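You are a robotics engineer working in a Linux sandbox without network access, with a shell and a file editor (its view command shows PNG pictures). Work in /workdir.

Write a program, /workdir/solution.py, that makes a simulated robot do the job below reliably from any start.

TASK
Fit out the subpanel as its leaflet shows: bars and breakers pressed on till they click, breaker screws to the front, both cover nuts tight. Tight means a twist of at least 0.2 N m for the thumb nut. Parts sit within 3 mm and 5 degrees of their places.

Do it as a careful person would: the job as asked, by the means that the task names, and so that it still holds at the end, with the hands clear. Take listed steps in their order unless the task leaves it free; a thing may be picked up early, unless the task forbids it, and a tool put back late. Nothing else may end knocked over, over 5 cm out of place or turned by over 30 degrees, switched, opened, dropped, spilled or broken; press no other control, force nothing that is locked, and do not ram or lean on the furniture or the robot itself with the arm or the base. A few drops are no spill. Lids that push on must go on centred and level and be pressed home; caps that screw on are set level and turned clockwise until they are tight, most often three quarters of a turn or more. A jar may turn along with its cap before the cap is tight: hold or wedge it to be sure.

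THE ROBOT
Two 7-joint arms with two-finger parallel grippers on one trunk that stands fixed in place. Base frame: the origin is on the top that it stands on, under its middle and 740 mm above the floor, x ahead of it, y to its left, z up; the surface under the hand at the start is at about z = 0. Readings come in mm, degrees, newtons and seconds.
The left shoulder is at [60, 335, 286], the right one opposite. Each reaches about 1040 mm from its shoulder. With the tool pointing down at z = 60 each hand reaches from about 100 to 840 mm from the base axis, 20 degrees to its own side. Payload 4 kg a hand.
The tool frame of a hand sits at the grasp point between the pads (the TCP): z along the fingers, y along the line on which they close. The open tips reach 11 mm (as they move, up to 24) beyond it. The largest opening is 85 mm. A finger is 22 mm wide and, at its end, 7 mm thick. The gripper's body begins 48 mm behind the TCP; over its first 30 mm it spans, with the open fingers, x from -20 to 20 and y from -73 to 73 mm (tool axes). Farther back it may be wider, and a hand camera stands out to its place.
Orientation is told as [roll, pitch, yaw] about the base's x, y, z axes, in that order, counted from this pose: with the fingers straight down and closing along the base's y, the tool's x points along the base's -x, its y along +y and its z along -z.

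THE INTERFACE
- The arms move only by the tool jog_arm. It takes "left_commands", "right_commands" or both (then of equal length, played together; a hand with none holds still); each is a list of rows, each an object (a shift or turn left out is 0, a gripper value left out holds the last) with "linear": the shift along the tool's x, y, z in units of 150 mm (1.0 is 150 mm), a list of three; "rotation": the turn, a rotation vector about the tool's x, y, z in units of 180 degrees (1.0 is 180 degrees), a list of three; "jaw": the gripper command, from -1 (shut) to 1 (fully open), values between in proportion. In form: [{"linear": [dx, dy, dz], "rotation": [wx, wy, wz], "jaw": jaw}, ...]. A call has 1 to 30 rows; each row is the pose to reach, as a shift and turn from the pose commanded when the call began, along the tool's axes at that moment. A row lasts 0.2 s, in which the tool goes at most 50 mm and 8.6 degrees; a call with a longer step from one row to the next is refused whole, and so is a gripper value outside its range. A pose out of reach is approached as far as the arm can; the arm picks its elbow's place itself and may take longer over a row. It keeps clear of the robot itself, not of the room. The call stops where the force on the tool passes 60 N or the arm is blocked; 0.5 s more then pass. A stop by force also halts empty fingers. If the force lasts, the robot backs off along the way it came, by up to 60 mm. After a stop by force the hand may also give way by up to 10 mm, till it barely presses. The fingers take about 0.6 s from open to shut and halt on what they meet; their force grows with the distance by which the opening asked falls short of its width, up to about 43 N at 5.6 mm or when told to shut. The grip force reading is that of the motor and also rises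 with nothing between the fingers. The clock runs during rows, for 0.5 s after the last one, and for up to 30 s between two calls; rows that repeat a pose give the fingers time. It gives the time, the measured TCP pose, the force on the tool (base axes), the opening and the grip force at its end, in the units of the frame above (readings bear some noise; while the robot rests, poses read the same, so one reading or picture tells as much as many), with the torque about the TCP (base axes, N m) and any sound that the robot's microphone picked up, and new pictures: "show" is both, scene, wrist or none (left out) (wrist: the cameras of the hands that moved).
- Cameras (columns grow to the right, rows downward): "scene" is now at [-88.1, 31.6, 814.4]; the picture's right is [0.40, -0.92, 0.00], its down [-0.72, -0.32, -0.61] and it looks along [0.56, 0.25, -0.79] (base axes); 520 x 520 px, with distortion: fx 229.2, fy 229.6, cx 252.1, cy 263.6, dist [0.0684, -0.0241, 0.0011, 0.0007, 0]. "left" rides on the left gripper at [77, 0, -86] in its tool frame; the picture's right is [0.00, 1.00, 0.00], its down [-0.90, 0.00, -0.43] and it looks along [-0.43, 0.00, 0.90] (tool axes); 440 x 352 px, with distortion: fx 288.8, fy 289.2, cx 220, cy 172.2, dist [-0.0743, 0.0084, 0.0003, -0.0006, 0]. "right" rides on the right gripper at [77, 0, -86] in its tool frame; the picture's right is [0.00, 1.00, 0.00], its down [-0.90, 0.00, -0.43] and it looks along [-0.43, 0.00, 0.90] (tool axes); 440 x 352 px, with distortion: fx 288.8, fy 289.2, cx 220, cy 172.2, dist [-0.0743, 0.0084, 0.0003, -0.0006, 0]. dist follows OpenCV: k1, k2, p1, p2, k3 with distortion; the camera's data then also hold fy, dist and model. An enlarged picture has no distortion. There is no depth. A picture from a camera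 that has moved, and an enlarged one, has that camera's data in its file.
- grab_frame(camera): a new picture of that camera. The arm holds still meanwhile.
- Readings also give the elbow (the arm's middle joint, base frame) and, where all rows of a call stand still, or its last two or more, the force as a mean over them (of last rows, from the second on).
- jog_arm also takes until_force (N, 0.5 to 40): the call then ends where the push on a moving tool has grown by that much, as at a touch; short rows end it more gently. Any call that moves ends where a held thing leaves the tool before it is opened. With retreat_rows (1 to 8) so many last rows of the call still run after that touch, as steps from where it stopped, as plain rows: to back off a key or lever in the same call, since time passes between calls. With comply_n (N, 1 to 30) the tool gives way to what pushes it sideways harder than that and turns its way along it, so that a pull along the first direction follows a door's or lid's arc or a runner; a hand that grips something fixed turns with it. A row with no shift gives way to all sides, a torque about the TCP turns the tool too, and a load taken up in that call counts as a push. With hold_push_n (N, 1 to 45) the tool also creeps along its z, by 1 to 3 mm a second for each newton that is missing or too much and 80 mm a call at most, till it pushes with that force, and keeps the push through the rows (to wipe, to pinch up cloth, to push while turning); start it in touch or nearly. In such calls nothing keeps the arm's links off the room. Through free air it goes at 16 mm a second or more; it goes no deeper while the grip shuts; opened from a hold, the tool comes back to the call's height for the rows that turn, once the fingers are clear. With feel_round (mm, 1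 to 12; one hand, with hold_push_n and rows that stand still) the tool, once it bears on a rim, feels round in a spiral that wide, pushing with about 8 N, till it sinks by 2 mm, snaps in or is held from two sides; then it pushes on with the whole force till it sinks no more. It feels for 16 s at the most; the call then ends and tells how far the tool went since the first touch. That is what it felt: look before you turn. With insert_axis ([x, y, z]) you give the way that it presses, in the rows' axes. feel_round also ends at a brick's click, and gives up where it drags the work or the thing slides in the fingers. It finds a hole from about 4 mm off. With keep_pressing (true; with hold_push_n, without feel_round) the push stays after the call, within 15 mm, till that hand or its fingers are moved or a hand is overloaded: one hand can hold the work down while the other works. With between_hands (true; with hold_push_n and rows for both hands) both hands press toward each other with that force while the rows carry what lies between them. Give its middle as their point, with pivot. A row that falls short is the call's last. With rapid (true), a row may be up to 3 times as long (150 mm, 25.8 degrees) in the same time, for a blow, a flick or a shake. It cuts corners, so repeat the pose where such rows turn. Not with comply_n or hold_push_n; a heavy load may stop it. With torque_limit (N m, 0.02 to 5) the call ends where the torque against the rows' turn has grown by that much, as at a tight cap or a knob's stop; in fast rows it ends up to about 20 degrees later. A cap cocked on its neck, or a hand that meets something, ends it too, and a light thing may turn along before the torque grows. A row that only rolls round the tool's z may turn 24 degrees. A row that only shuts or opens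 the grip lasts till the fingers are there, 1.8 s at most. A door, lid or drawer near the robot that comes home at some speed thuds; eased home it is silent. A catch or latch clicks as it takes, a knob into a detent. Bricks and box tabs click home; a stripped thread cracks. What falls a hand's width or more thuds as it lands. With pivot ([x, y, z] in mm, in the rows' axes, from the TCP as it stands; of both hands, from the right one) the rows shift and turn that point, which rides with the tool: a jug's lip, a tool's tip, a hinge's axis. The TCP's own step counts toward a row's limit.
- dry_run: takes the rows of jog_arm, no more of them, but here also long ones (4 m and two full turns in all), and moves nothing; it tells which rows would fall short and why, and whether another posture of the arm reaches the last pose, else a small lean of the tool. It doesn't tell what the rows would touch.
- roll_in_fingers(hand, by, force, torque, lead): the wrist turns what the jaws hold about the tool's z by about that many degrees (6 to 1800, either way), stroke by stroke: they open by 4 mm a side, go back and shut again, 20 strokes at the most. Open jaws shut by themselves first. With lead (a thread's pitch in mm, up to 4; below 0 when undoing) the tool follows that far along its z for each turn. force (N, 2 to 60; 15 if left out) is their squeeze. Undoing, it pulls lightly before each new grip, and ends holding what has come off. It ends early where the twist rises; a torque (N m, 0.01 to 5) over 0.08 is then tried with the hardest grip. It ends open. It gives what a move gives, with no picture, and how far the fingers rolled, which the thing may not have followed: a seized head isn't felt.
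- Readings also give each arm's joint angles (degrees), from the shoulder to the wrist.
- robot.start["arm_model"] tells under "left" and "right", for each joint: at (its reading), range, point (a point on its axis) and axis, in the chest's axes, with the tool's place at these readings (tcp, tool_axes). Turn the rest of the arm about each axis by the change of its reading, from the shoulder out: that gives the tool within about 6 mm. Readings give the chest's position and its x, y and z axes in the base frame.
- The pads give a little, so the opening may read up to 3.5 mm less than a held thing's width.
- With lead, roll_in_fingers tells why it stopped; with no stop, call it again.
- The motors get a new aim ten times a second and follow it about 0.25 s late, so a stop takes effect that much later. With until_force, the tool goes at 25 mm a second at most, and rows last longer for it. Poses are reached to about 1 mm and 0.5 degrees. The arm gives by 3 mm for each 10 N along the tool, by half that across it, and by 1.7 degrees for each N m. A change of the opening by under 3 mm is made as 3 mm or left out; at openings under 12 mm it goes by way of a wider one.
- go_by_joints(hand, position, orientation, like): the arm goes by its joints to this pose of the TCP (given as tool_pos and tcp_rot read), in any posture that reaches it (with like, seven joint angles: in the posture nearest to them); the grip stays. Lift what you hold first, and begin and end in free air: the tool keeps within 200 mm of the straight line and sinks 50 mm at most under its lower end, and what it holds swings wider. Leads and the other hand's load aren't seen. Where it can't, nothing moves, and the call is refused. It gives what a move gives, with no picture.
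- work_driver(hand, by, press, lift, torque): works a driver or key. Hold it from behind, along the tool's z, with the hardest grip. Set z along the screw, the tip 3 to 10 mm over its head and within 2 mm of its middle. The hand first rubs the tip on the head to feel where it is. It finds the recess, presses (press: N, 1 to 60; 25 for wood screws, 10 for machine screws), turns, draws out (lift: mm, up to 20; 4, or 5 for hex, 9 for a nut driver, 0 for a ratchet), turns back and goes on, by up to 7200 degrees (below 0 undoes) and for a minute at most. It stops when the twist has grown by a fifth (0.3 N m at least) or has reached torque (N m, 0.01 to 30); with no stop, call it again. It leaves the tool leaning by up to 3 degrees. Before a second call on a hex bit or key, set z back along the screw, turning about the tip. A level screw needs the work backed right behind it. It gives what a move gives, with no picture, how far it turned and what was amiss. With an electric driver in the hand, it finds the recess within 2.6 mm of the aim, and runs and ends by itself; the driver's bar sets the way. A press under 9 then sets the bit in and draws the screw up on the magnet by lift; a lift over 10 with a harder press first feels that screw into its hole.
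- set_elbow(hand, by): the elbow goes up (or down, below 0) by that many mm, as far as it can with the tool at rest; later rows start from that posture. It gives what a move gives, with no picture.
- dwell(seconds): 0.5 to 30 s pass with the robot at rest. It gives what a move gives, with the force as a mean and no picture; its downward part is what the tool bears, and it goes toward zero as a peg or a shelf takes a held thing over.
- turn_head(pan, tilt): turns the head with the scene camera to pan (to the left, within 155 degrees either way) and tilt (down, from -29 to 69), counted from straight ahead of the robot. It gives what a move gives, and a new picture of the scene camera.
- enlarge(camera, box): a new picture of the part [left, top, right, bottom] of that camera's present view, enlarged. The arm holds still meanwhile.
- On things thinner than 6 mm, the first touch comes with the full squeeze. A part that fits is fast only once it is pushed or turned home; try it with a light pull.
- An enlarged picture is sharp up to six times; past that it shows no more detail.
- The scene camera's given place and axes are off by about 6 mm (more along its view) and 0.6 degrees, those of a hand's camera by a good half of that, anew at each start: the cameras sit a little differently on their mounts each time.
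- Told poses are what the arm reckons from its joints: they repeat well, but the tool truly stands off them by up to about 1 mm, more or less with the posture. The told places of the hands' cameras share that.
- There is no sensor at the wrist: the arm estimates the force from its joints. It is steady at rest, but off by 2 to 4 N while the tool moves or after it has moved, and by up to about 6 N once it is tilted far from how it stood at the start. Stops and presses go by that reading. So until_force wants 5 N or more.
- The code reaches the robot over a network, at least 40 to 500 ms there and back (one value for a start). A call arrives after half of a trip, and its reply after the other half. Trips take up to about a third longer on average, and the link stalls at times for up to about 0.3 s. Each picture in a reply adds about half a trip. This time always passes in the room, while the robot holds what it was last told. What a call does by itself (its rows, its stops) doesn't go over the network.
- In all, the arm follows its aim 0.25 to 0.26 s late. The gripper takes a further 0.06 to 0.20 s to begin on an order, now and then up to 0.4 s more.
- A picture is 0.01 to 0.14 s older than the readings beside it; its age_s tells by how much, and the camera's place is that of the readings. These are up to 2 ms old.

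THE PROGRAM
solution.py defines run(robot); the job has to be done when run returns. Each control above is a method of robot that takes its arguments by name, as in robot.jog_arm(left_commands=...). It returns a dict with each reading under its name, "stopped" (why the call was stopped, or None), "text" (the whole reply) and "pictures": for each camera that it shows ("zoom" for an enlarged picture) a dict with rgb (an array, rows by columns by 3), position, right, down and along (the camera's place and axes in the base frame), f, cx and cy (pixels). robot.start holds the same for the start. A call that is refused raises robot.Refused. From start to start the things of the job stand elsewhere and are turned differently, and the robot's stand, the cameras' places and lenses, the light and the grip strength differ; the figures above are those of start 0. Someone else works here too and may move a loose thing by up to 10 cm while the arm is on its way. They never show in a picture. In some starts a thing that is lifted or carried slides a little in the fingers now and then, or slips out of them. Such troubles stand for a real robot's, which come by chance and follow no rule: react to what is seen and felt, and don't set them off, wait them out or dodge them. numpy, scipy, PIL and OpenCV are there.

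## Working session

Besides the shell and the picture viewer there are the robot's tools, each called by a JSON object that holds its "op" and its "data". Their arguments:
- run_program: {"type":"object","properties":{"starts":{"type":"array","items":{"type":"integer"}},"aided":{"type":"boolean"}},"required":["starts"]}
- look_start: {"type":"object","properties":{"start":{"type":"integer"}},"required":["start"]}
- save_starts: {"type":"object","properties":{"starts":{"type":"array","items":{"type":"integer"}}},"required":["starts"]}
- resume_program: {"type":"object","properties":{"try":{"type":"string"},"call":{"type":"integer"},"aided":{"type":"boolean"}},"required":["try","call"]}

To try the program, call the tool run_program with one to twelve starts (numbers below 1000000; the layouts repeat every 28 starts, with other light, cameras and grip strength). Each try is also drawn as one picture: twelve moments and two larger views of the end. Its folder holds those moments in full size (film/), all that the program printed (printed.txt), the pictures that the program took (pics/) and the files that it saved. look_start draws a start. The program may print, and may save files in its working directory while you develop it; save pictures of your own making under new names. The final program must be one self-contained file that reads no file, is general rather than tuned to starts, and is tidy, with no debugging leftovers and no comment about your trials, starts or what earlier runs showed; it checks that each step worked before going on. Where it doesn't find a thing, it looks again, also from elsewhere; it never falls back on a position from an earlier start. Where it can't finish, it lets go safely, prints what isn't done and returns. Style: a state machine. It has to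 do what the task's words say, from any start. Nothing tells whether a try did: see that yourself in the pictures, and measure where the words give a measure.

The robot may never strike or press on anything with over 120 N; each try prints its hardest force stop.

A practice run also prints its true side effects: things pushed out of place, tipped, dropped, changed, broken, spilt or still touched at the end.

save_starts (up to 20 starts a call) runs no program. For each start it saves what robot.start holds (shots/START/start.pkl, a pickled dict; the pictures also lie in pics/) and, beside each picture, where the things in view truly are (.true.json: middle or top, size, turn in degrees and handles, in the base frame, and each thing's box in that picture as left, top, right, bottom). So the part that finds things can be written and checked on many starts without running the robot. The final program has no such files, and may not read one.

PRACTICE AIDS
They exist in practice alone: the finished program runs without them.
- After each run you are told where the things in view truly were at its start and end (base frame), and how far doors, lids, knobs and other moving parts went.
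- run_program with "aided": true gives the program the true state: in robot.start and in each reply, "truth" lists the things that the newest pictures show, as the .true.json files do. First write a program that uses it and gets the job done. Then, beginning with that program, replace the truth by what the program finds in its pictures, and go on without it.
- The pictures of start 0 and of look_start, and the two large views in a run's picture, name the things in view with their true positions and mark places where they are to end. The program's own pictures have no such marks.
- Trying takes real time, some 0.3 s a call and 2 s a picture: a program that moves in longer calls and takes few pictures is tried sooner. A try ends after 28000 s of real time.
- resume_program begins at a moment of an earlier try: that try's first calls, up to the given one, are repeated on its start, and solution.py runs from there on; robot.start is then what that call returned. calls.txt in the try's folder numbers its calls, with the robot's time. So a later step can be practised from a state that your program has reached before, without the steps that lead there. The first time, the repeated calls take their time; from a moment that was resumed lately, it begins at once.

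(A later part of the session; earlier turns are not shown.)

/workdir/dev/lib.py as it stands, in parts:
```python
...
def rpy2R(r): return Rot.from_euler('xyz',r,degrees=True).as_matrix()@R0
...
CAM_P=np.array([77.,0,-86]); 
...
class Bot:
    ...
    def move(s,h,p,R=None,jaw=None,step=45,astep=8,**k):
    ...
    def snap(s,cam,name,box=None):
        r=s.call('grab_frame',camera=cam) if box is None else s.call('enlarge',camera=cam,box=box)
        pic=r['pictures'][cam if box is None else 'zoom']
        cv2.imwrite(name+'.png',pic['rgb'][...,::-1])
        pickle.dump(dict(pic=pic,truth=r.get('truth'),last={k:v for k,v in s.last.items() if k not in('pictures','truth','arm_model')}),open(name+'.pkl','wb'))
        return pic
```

{"op": "run_program", "data": {"starts": [0], "aided": true}}

```text
start 0: the program ran to its end; ended at 34 s after 16 calls; force stops 0; side effects: none; picture: runs/003_start0/film.png
truly, at the start (base frame, mm): cable grommet middle [610.0, 326.0, 14.0], turned 166.0 degrees; cable grommet middle [665.0, 412.0, 14.0], turned 178.0 degrees; cable grommet middle [610.0, 439.0, 14.0], turned -169.0 degrees; subpanel cover middle [249.0, 231.0, 12.0], turned -92.0 degrees; neutral bar middle [467.0, 355.0, 12.0], turned -176.0 degrees; ground bar middle [622.0, 373.0, 12.0], turned 175.0 degrees; main breaker middle [736.0, 127.0, 34.0], turned -177.0 degrees; red double breaker middle [835.0, 385.0, 34.0], turned -166.0 degrees; yellow breaker middle [912.0, 273.0, 34.0], turned 155.0 degrees; yellow breaker middle [727.0, 325.0, 34.0], turned -178.0 degrees; white breaker middle [978.0, 160.0, 34.0], turned 176.0 degrees; blue breaker middle [799.0, 250.0, 34.0], turned -174.0 degrees; white breaker middle [907.0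, 392.0, 34.0], turned -171.0 degrees; yellow breaker middle [824.0, 123.0, 34.0], turned 163.0 degrees; blue breaker middle [979.0, 265.0, 34.0], turned 152.0 degrees; blue breaker middle [923.0, 104.0, 34.0], turned 149.0 degrees
truly, at the end (base frame, mm): cable grommet middle [610.0, 326.0, 14.0], turned 166.0 degrees; cable grommet middle [665.0, 412.0, 14.0], turned 178.0 degrees; cable grommet middle [610.0, 439.0, 14.0], turned -169.0 degrees; subpanel cover middle [249.0, 231.0, 12.0], turned -92.0 degrees; neutral bar middle [467.0, 355.0, 12.0], turned -176.0 degrees; ground bar middle [622.0, 373.0, 12.0], turned 175.0 degrees; main breaker middle [736.0, 127.0, 34.0], turned -177.0 degrees; red double breaker middle [835.0, 385.0, 34.0], turned -166.0 degrees; yellow breaker middle [912.0, 273.0, 34.0], turned 155.0 degrees; yellow breaker middle [727.0, 325.0, 34.0], turned -178.0 degrees; white breaker middle [978.0, 160.0, 34.0], turned 176.0 degrees; blue breaker middle [799.0, 250.0, 34.0], turned -174.0 degrees; white breaker middle [907.0, 392.0, 34.0], turned -171.0 degrees; yellow breaker middle [824.0, 123.0, 34.0], turned 163.0 degrees; blue breaker middle [979.0, 265.0, 34.0], turned 152.0 degrees; blue breaker middle [923.0, 104.0, 34.0], turned 149.0 degrees
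time: 5.2
left_tool_pos: [449.2, 449.9, 399.5]
left_tcp_rot: [0.0, 0.1, -0.1]
left_force: [1.7, -1.6, -0.3]
left_wrist_torque: [0.36, 0.29, -0.09]
left_width: 85.1
left_gripper_force: 0.1
left_joint angles: [-0.1, 13.0, 23.3, 75.4, -5.1, 92.7, -157.4]
left_elbow: [157.0, 336.0, 695.0]
right_tool_pos: [400.4, -299.9, 400.4]
right_tcp_rot: [0.0, 0.0, -0.1]
right_force: [0.1, -1.2, -1.6]
right_wrist_torque: [0.13, 0.19, -0.01]
right_width: 85.1
right_gripper_force: 0.0
right_joint angles: [15.5, 3.5, 11.6, 85.8, -0.7, 90.8, 176.0]
right_elbow: [87.0, -327.9, 706.1]
chest position: [-0.2, -0.0, 285.7]
chest axes: [[1.0, 0.0, 0.0], [0.0, 1.0, 0.0], [0.0, 0.0, 1.0]]
head pan, tilt: [0.1, 40.0]
move err left [750 260 300] [-38.7   1.1  -0.1] time: 17.7
left_tool_pos: [711.3, 261.1, 299.9]
left_tcp_rot: [-0.1, -0.6, 0.4]
left_force: [0.2, -0.3, 1.3]
left_wrist_torque: [0.01, 0.04, 0.06]
left_width: 85.1
left_gripper_force: 0.1
left_joint angles: [16.1, 62.8, 94.1, 18.8, -84.6, 116.4, -175.4]
left_elbow: [425.8, 237.0, 472.9]
left hand ou
[755.68704495 243.12955048 319.70891652] [4.45277655e-14 7.15176802e+01 9.57105931e+01]
time: 32.9
left_tool_pos: [755.7, 243.3, 319.5]
left_tcp_rot: [0.5, 71.5, 96.4]
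left_force: [-0.4, -3.3, 2.1]
left_wrist_torque: [0.3, 0.18, 0.13]
left_width: 85.1
left_gripper_force: 0.1
left_joint angles: [-16.8, 66.0, 1.9, 31.1, -71.7, 98.9, 100.5]
left_elbow: [426.9, 445.9, 456.8]
right_tool_pos: [400.4, -299.9, 400.4]
right_tcp_rot: [0.0, 0.0, -0.1]
right_force: [0.1, -1.3, -1.7]
right_wrist_torque: [0.15, 0.14, -0.02]
right_width: 85.1
right_gripper_force: 0.1
right_joint angles: [15.5, 3.5, 11.5, 85.8, -0.7, 90.8, 176.0]
right_elbow: [87.2, -328.0, 705.8]
chest position: [-0.2, -0.0, 285.7]
chest axes: [[1.0, 0.0, 0.0], [0.0, 1.0, 0.0], [0.0, 0.0, 1.0]]
head pan, tilt: [0.1, 40.0]
```

```bash
cd /workdir; ls runs/003_start0 runs/003_start0/*/; cat runs/003_start0/calls.txt | cut -c1-200; cd runs/003_start0; python3 -c "
import cv2,numpy as np,glob
g=lambda n:cv2.imread(glob.glob('**/'+n+'.png',recursive=True)[0])
a=np.vstack([np.hstack([g('l0'),g('l1')]),np.hstack([g('l2'),g('l3')])])
cv2.imwrite('/workdir/tmp/a.png',cv2.resize(a,None,fx=1.7,fy=1.7,interpolation=cv2.INTER_CUBIC))
print(g('s1').shape,g('leaf1').shape)
ims=[g('s0'),g('s1'),g('leaf0'),g('leaf1')]
ims=[cv2.resize(i,(int(i.shape[1]*600/i.shape[0]),600)) for i in ims]
W=max(i.shape[1] for i in ims)
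ims=[np.pad(i,((0,0),(0,W-i.shape[1]),(0,0))) for i in ims]
cv2.imwrite('/workdir/tmp/b.png',np.vstack([np.hstack(ims[:2]),np.hstack(ims[2:])]))
"
```

```text
runs/003_start0:
calls.txt
film
film.png
l0.pkl
l0.png
l1.pkl
l1.png
l2.pkl
l2.png
l3.pkl
l3.png
leaf0.pkl
leaf0.png
leaf1.pkl
leaf1.png
pics
printed.txt
s0.pkl
s0.png
s1.pkl
s1.png
solution.py

runs/003_start0/film/:
00_0s.png
01_5s.png
02_5s.png
03_6s.png
04_6s.png
05_12s.png
06_12s.png
07_18s.png
08_18s.png
09_33s.png
10_33s.png
11_34s.png

runs/003_start0/pics/:
000_left.json
000_left.png
000_right.json
000_right.png
000_scene.json
000_scene.png
003_scene.json
003_scene.png
004_scene.json
004_scene.png
005_zoom.json
005_zoom.png
007_left.json
007_left.png
010_left.json
010_left.png
012_left.json
012_left.png
015_left.json
015_left.png
018_left.json
018_left.png
019_zoom.json
019_zoom.png
1 2.5 s jog_arm
2 3.7 s jog_arm
3 5.2 s turn_head
4 5.6 s grab_frame
5 6.0 s enlarge
6 10.3 s jog_arm
7 10.6 s grab_frame
8 12.3 s jog_arm
9 12.5 s grab_frame
10 14.3 s jog_arm
11 14.6 s grab_frame
12 17.7 s jog_arm
13 18.0 s grab_frame
14 32.9 s go_by_joints
15 33.1 s grab_frame
16 33.5 s enlarge
(520, 520, 3) (351, 440, 3)
```

View /workdir/tmp/a.png

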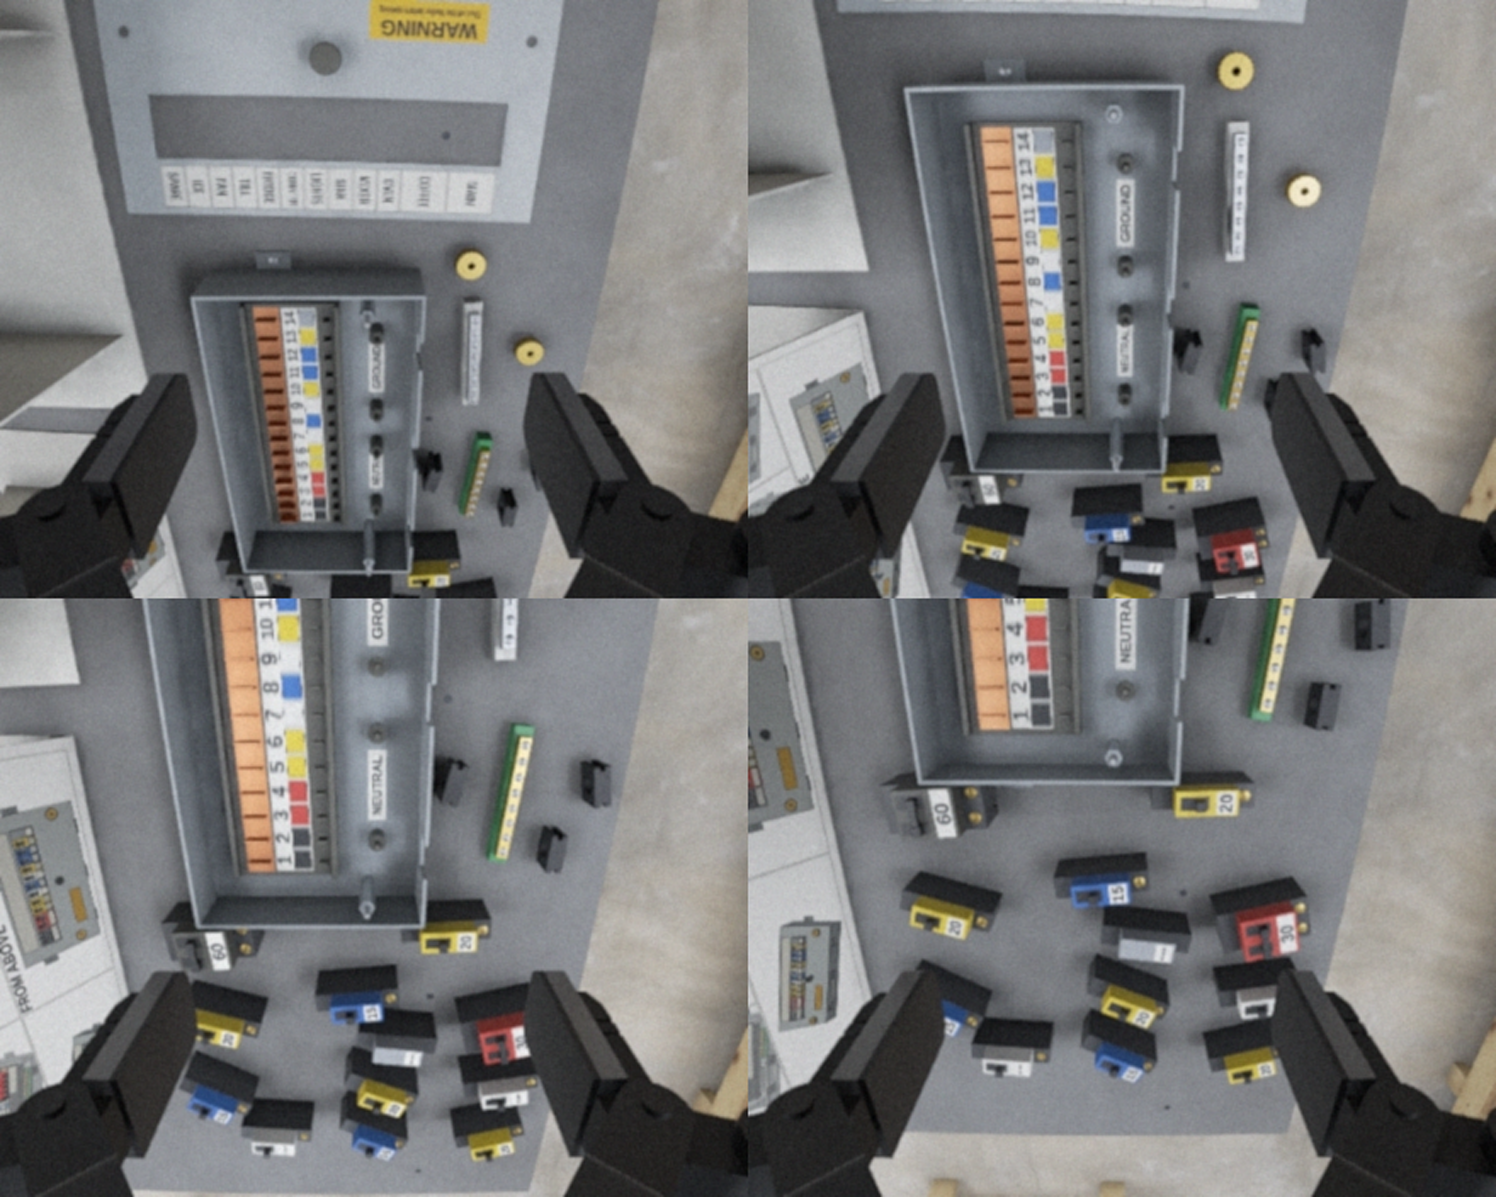

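View /workdir/tmp/b.png

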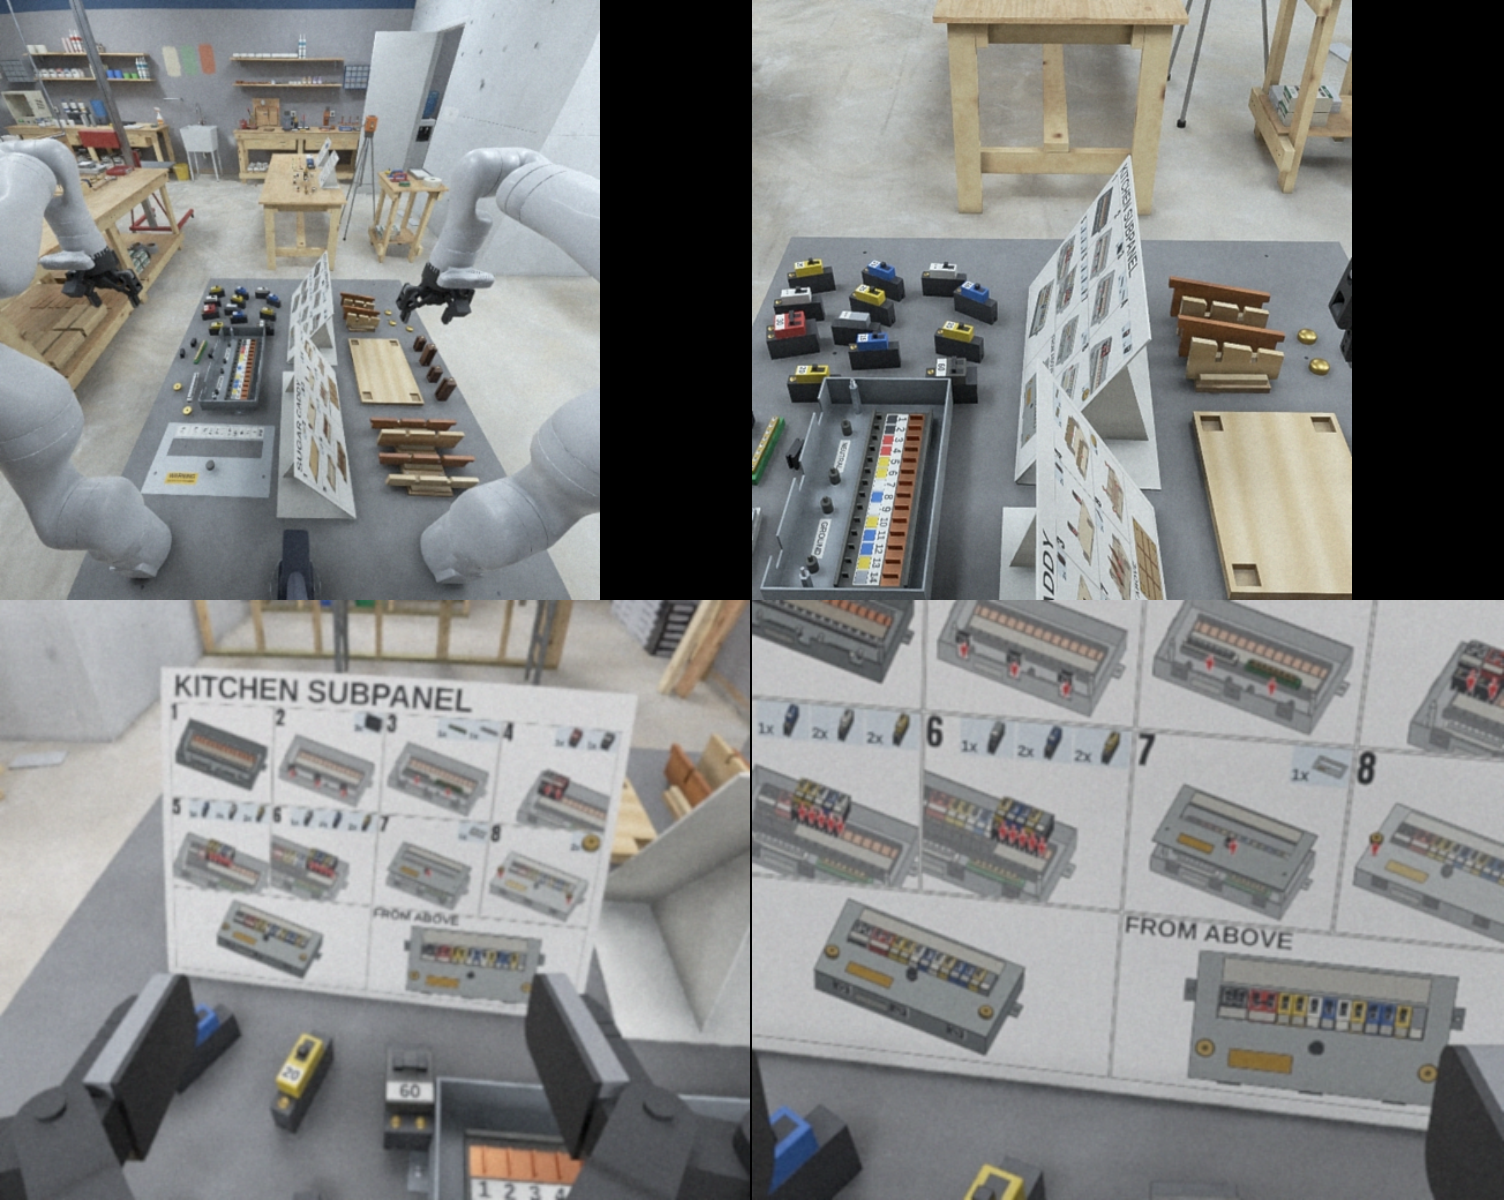

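```bash
cd /workdir; cat > dev/e2.py <<'E'
def run(robot):
    b=Bot(robot)
    i=0
    for y0 in (55,115,170):
        for x0 in (95,158,222,290):
            b.snap('left',f'z{i}',[x0,y0,x0+80,y0+64]); i+=1
    b.snap('left','zt',[228,175,328,255])
    b.snap('left','zb',[90,240,290,350])
E
cat dev/lib.py dev/e2.py > solution.py
```

```text
(no output)
```

{"op": "resume_program", "data": {"try": "003_start0", "call": 14, "aided": true}}

```text
start 0: the program ran to its end; ended at 39 s after 14 calls; force stops 0; side effects: none; picture: runs/004_start0/film.png
truly, at the start (base frame, mm): cable grommet middle [610.0, 326.0, 14.0], turned 166.0 degrees; cable grommet middle [665.0, 412.0, 14.0], turned 178.0 degrees; cable grommet middle [610.0, 439.0, 14.0], turned -169.0 degrees; subpanel cover middle [249.0, 231.0, 12.0], turned -92.0 degrees; neutral bar middle [467.0, 355.0, 12.0], turned -176.0 degrees; ground bar middle [622.0, 373.0, 12.0], turned 175.0 degrees; main breaker middle [736.0, 127.0, 34.0], turned -177.0 degrees; red double breaker middle [835.0, 385.0, 34.0], turned -166.0 degrees; yellow breaker middle [912.0, 273.0, 34.0], turned 155.0 degrees; yellow breaker middle [727.0, 325.0, 34.0], turned -178.0 degrees; white breaker middle [978.0, 160.0, 34.0], turned 176.0 degrees; blue breaker middle [799.0, 250.0, 34.0], turned -174.0 degrees; white breaker middle [907.0, 392.0, 34.0], turned -171.0 degrees; yellow breaker middle [824.0, 123.0, 34.0], turned 163.0 degrees; blue breaker middle [979.0, 265.0, 34.0], turned 152.0 degrees; blue breaker middle [923.0, 104.0, 34.0], turned 149.0 degrees
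truly, at the end (base frame, mm): cable grommet middle [610.0, 326.0, 14.0], turned 166.0 degrees; cable grommet middle [665.0, 412.0, 14.0], turned 178.0 degrees; cable grommet middle [610.0, 439.0, 14.0], turned -169.0 degrees; subpanel cover middle [249.0, 231.0, 12.0], turned -92.0 degrees; neutral bar middle [467.0, 355.0, 12.0], turned -176.0 degrees; ground bar middle [622.0, 373.0, 12.0], turned 175.0 degrees; main breaker middle [736.0, 127.0, 34.0], turned -177.0 degrees; red double breaker middle [835.0, 385.0, 34.0], turned -166.0 degrees; yellow breaker middle [912.0, 273.0, 34.0], turned 155.0 degrees; yellow breaker middle [727.0, 325.0, 34.0], turned -178.0 degrees; white breaker middle [978.0, 160.0, 34.0], turned 176.0 degrees; blue breaker middle [799.0, 250.0, 34.0], turned -174.0 degrees; white breaker middle [907.0, 392.0, 34.0], turned -171.0 degrees; yellow breaker middle [824.0, 123.0, 34.0], turned 163.0 degrees; blue breaker middle [979.0, 265.0, 34.0], turned 152.0 degrees; blue breaker middle [923.0, 104.0, 34.0], turned 149.0 degrees
```

```bash
cd /workdir; cat > dev/mm.py <<'E'
import cv2,numpy as np,sys
# usage: mm.py out cols scale files...
out,cols,sc=sys.argv[1],int(sys.argv[2]),float(sys.argv[3])
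ims=[]
for f in sys.argv[4:]:
    i=cv2.imread(f)
    if i is None: print('missing',f); continue
    i=cv2.resize(i,None,fx=sc,fy=sc,interpolation=cv2.INTER_CUBIC if sc>1 else cv2.INTER_AREA)
    cv2.putText(i,f.split('/')[-1][:-4],(3,14),0,0.5,(0,255,255),1)
    ims.append(i)
H=max(i.shape[0] for i in ims);W=max(i.shape[1] for i in ims)
ims=[np.pad(i,((0,H-i.shape[0]),(0,W-i.shape[1]),(0,0))) for i in ims]
while len(ims)%cols: ims.append(ims[0]*0)
cv2.imwrite(out,np.vstack([np.hstack(ims[k:k+cols]) for k in range(0,len(ims),cols)]))
E
cd runs/004_start0; python3 ../../dev/mm.py ../../tmp/a.png 4 1 z{0,1,2,3,4,5,6,7,8,9,10,11}.png zt.png zb.png
```

```text
(no output)
```

View /workdir/tmp/a.png

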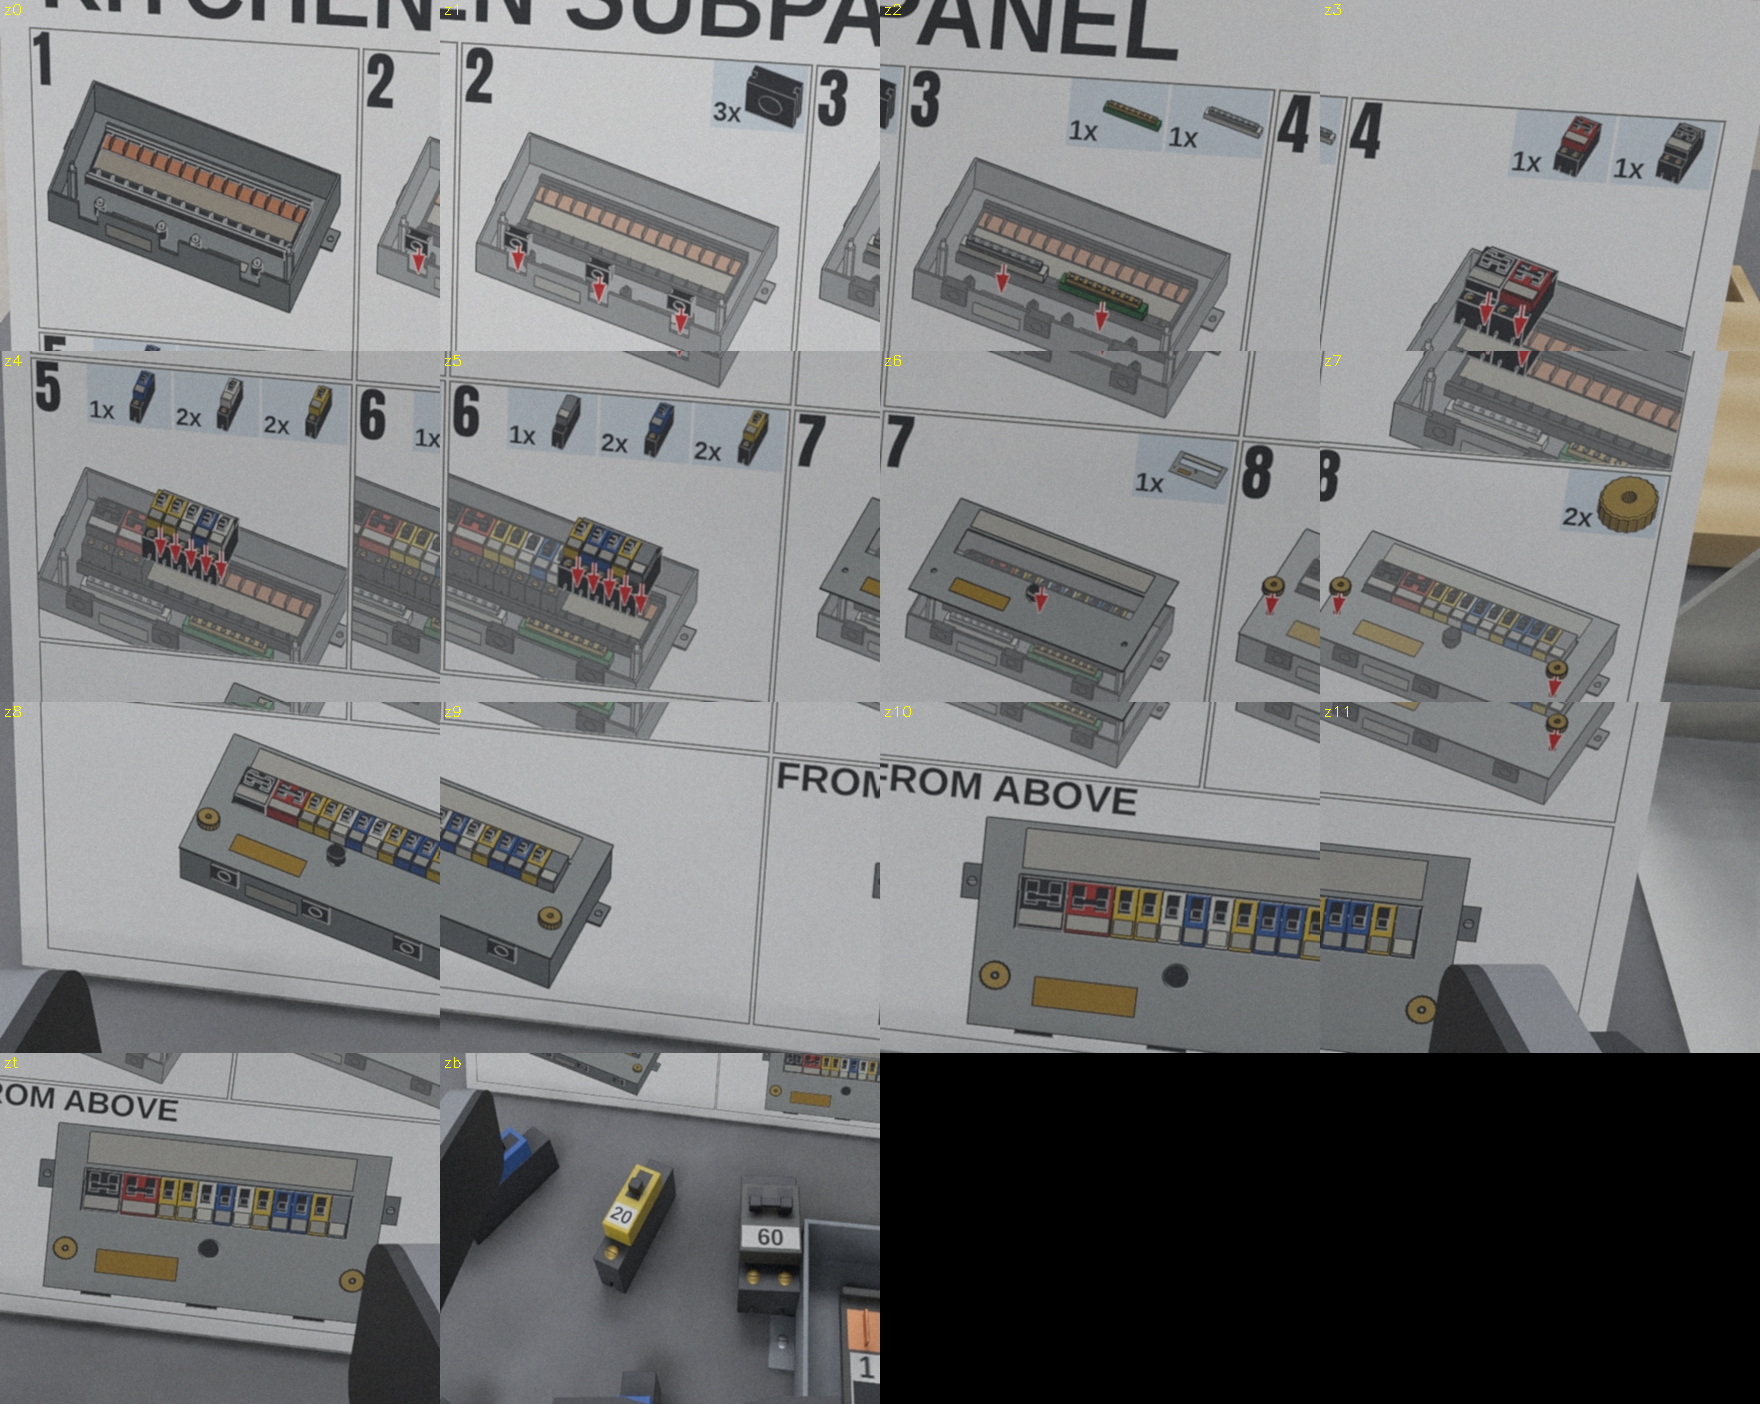

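```bash
cd /workdir
cat > dev/e3.py <<'E'
def ori(yaw,tilt=0,az=0):
    # tool tilted so that it points toward azimuth az
    a=np.radians(az)
    return Rot.from_rotvec(np.radians(tilt)*np.array([np.sin(a),-np.cos(a),0])).as_matrix()@rpy2R([0,0,yaw])
def proj(pic,P):
    d=np.array(P,float)-pic['position']
    x=d@pic['right']/(d@pic['along']); y=d@pic['down']/(d@pic['along'])
    return np.array([pic['cx']+pic['f']*x,pic['cy']+pic['f']*y])
def zoomat(b,pic,P,w,name):
    u,v=proj(pic,P); h=w*0.8
    u=np.clip(u,w/2,440-w/2); v=np.clip(v,h/2,352-h/2)
    return b.snap('left',name,[int(u-w/2),int(v-h/2),int(u-w/2)+w,int(v-h/2)+int(h)])
def run(robot):
    b=Bot(robot)
    b.move('left',[450,350,300],ori(-90))
    b.move('left',[450,300,250],ori(180))
    print(b.last['text'])
    views=[('a',[530,215,330],180,25,0),('b',[430,215,230],180,25,0),('c',[630,215,230],180,25,0),
           ('d',[600,260,220],180,0,0),('e',[430,340,220],-90,0,0),('f',[600,340,220],-90,0,0),('g',[560,420,230],-90,25,-90),
           ('h',[480,140,230],90,0,0),('i',[600,140,230],90,0,0)]
    for n,c,yaw,tilt,az in views:
        R=ori(yaw,tilt,az)
        if n=='h': b.move('left',[500,250,200],ori(180))
        b.move('left',np.array(c)-R@CAM_P,R)
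        print(n,b.last['left_joint angles'],b.last['left_tool_pos'])
        pic=b.snap('left',n)
        for k,(x0,y0) in enumerate([(40,0),(220,0),(40,130),(220,130)]):
            b.snap('left',f'{n}{k}',[x0,y0,x0+180,y0+144])
E
cat dev/lib.py dev/e3.py > solution.py
```

```text
(no output)
```

{"op": "run_program", "data": {"starts": [0], "aided": true}}

```text
start 0: the program ran to its end; ended at 45 s after 57 calls; force stops 0; side effects: none; picture: runs/005_start0/film.png
truly, at the start (base frame, mm): cable grommet middle [610.0, 326.0, 14.0], turned 166.0 degrees; cable grommet middle [665.0, 412.0, 14.0], turned 178.0 degrees; cable grommet middle [610.0, 439.0, 14.0], turned -169.0 degrees; subpanel cover middle [249.0, 231.0, 12.0], turned -92.0 degrees; neutral bar middle [467.0, 355.0, 12.0], turned -176.0 degrees; ground bar middle [622.0, 373.0, 12.0], turned 175.0 degrees; main breaker middle [736.0, 127.0, 34.0], turned -177.0 degrees; red double breaker middle [835.0, 385.0, 34.0], turned -166.0 degrees; yellow breaker middle [912.0, 273.0, 34.0], turned 155.0 degrees; yellow breaker middle [727.0, 325.0, 34.0], turned -178.0 degrees; white breaker middle [978.0, 160.0, 34.0], turned 176.0 degrees; blue breaker middle [799.0, 250.0, 34.0], turned -174.0 degrees; white breaker middle [907.0, 392.0, 34.0], turned -171.0 degrees; yellow breaker middle [824.0, 123.0, 34.0], turned 163.0 degrees; blue breaker middle [979.0, 265.0, 34.0], turned 152.0 degrees; blue breaker middle [923.0, 104.0, 34.0], turned 149.0 degrees
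truly, at the end (base frame, mm): cable grommet middle [610.0, 326.0, 14.0], turned 166.0 degrees; cable grommet middle [665.0, 412.0, 14.0], turned 178.0 degrees; cable grommet middle [610.0, 439.0, 14.0], turned -169.0 degrees; subpanel cover middle [249.0, 231.0, 12.0], turned -92.0 degrees; neutral bar middle [467.0, 355.0, 12.0], turned -176.0 degrees; ground bar middle [622.0, 373.0, 12.0], turned 175.0 degrees; main breaker middle [736.0, 127.0, 34.0], turned -177.0 degrees; red double breaker middle [835.0, 385.0, 34.0], turned -166.0 degrees; yellow breaker middle [727.0, 325.0, 34.0], turned -178.0 degrees; white breaker middle [978.0, 160.0, 34.0], turned 176.0 degrees; blue breaker middle [799.0, 250.0, 34.0], turned -174.0 degrees; white breaker middle [907.0, 392.0, 34.0], turned -171.0 degrees; yellow breaker middle [824.0, 123.0, 34.0], turned 163.0 degrees; blue breaker middle [923.0, 104.0, 34.0], turned 149.0 degrees; yellow breaker middle [984.0, 389.0, 34.0], turned -164.0 degrees; thumb nut middle [463.0, 407.0, 8.0], turned 175.0 degrees
time: 6.2
left_tool_pos: [449.9, 300.4, 249.2]
left_tcp_rot: [0.0, -0.4, -179.6]
left_force: [0.9, -0.6, 0.3]
left_wrist_torque: [0.09, 0.21, -0.03]
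left_width: 85.1
left_gripper_force: 0.0
left_joint angles: [-2.8, 15.3, -8.8, 100.0, 2.5, 65.2, -7.1]
left_elbow: [170.2, 341.0, 692.0]
right_tool_pos: [374.9, -30.3, 358.5]
right_tcp_rot: [0.0, 0.0, -0.1]
right_force: [-0.3, 0.3, 0.2]
right_wrist_torque: [-0.03, -0.03, 0.03]
right_width: 85.1
right_gripper_force: 0.1
right_joint angles: [43.0, 16.8, -0.5, 77.0, 0.2, 86.3, 136.4]
right_elbow: [152.0, -251.1, 689.0]
left joints allow a turn about the tool's z of: [250.0, -180.0]
chest position: [-0.2, -0.0, 285.7]
chest axes: [[1.0, 0.0, 0.0], [0.0, 1.0, 0.0], [0.0, 0.0, 1.0]]
head pan, tilt: [23.7, 52.2]
a [14.5, 11.5, -7.0, 117.5, 21.3, 28.9, -37.8] [497.5, 214.5, 220.5]
b [59.8, 17.9, 38.2, 143.1, 45.9, -0.8, -71.2] [395.7, 215.2, 119.1]
c [11.8, 32.4, -5.2, 108.2, 31.0, 17.9, -43.4] [597.1, 215.3, 118.5]
d [-5.5, 34.1, -21.7, 96.6, 15.7, 51.9, -22.2] [522.9, 259.7, 134.8]
e [10.8, 22.8, 1.0, 114.2, -0.5, 43.3, -99.7] [430.0, 263.2, 134.0]
f [7.4, 41.0, 0.9, 79.5, -0.8, 59.9, -96.3] [600.8, 262.7, 133.8]
g [-20.2, 35.9, -11.3, 86.3, -20.3, 64.3, -69.5] [558.4, 313.7, 184.8]
h [-15.6, 36.5, -46.9, 101.7, 31.8, 55.8, 45.8] [480.7, 216.8, 144.1]
i [-10.2, 48.4, -43.0, 76.4, 33.3, 67.9, 54.4] [599.9, 217.6, 143.4]
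```

```bash
cd /workdir/runs/005_start0; python3 ../../dev/mm.py ../../tmp/a.png 3 1.2 {a,b,c,d,e,f,g,h,i}.png;  python3 ../../dev/mm.py ../../tmp/b.png 4 1 {e0,e1,f0,f1,e2,e3,f2,f3,c0,c1,d0,d1,c2,c3,d2,d3}.png
```

```text
(no output)
```

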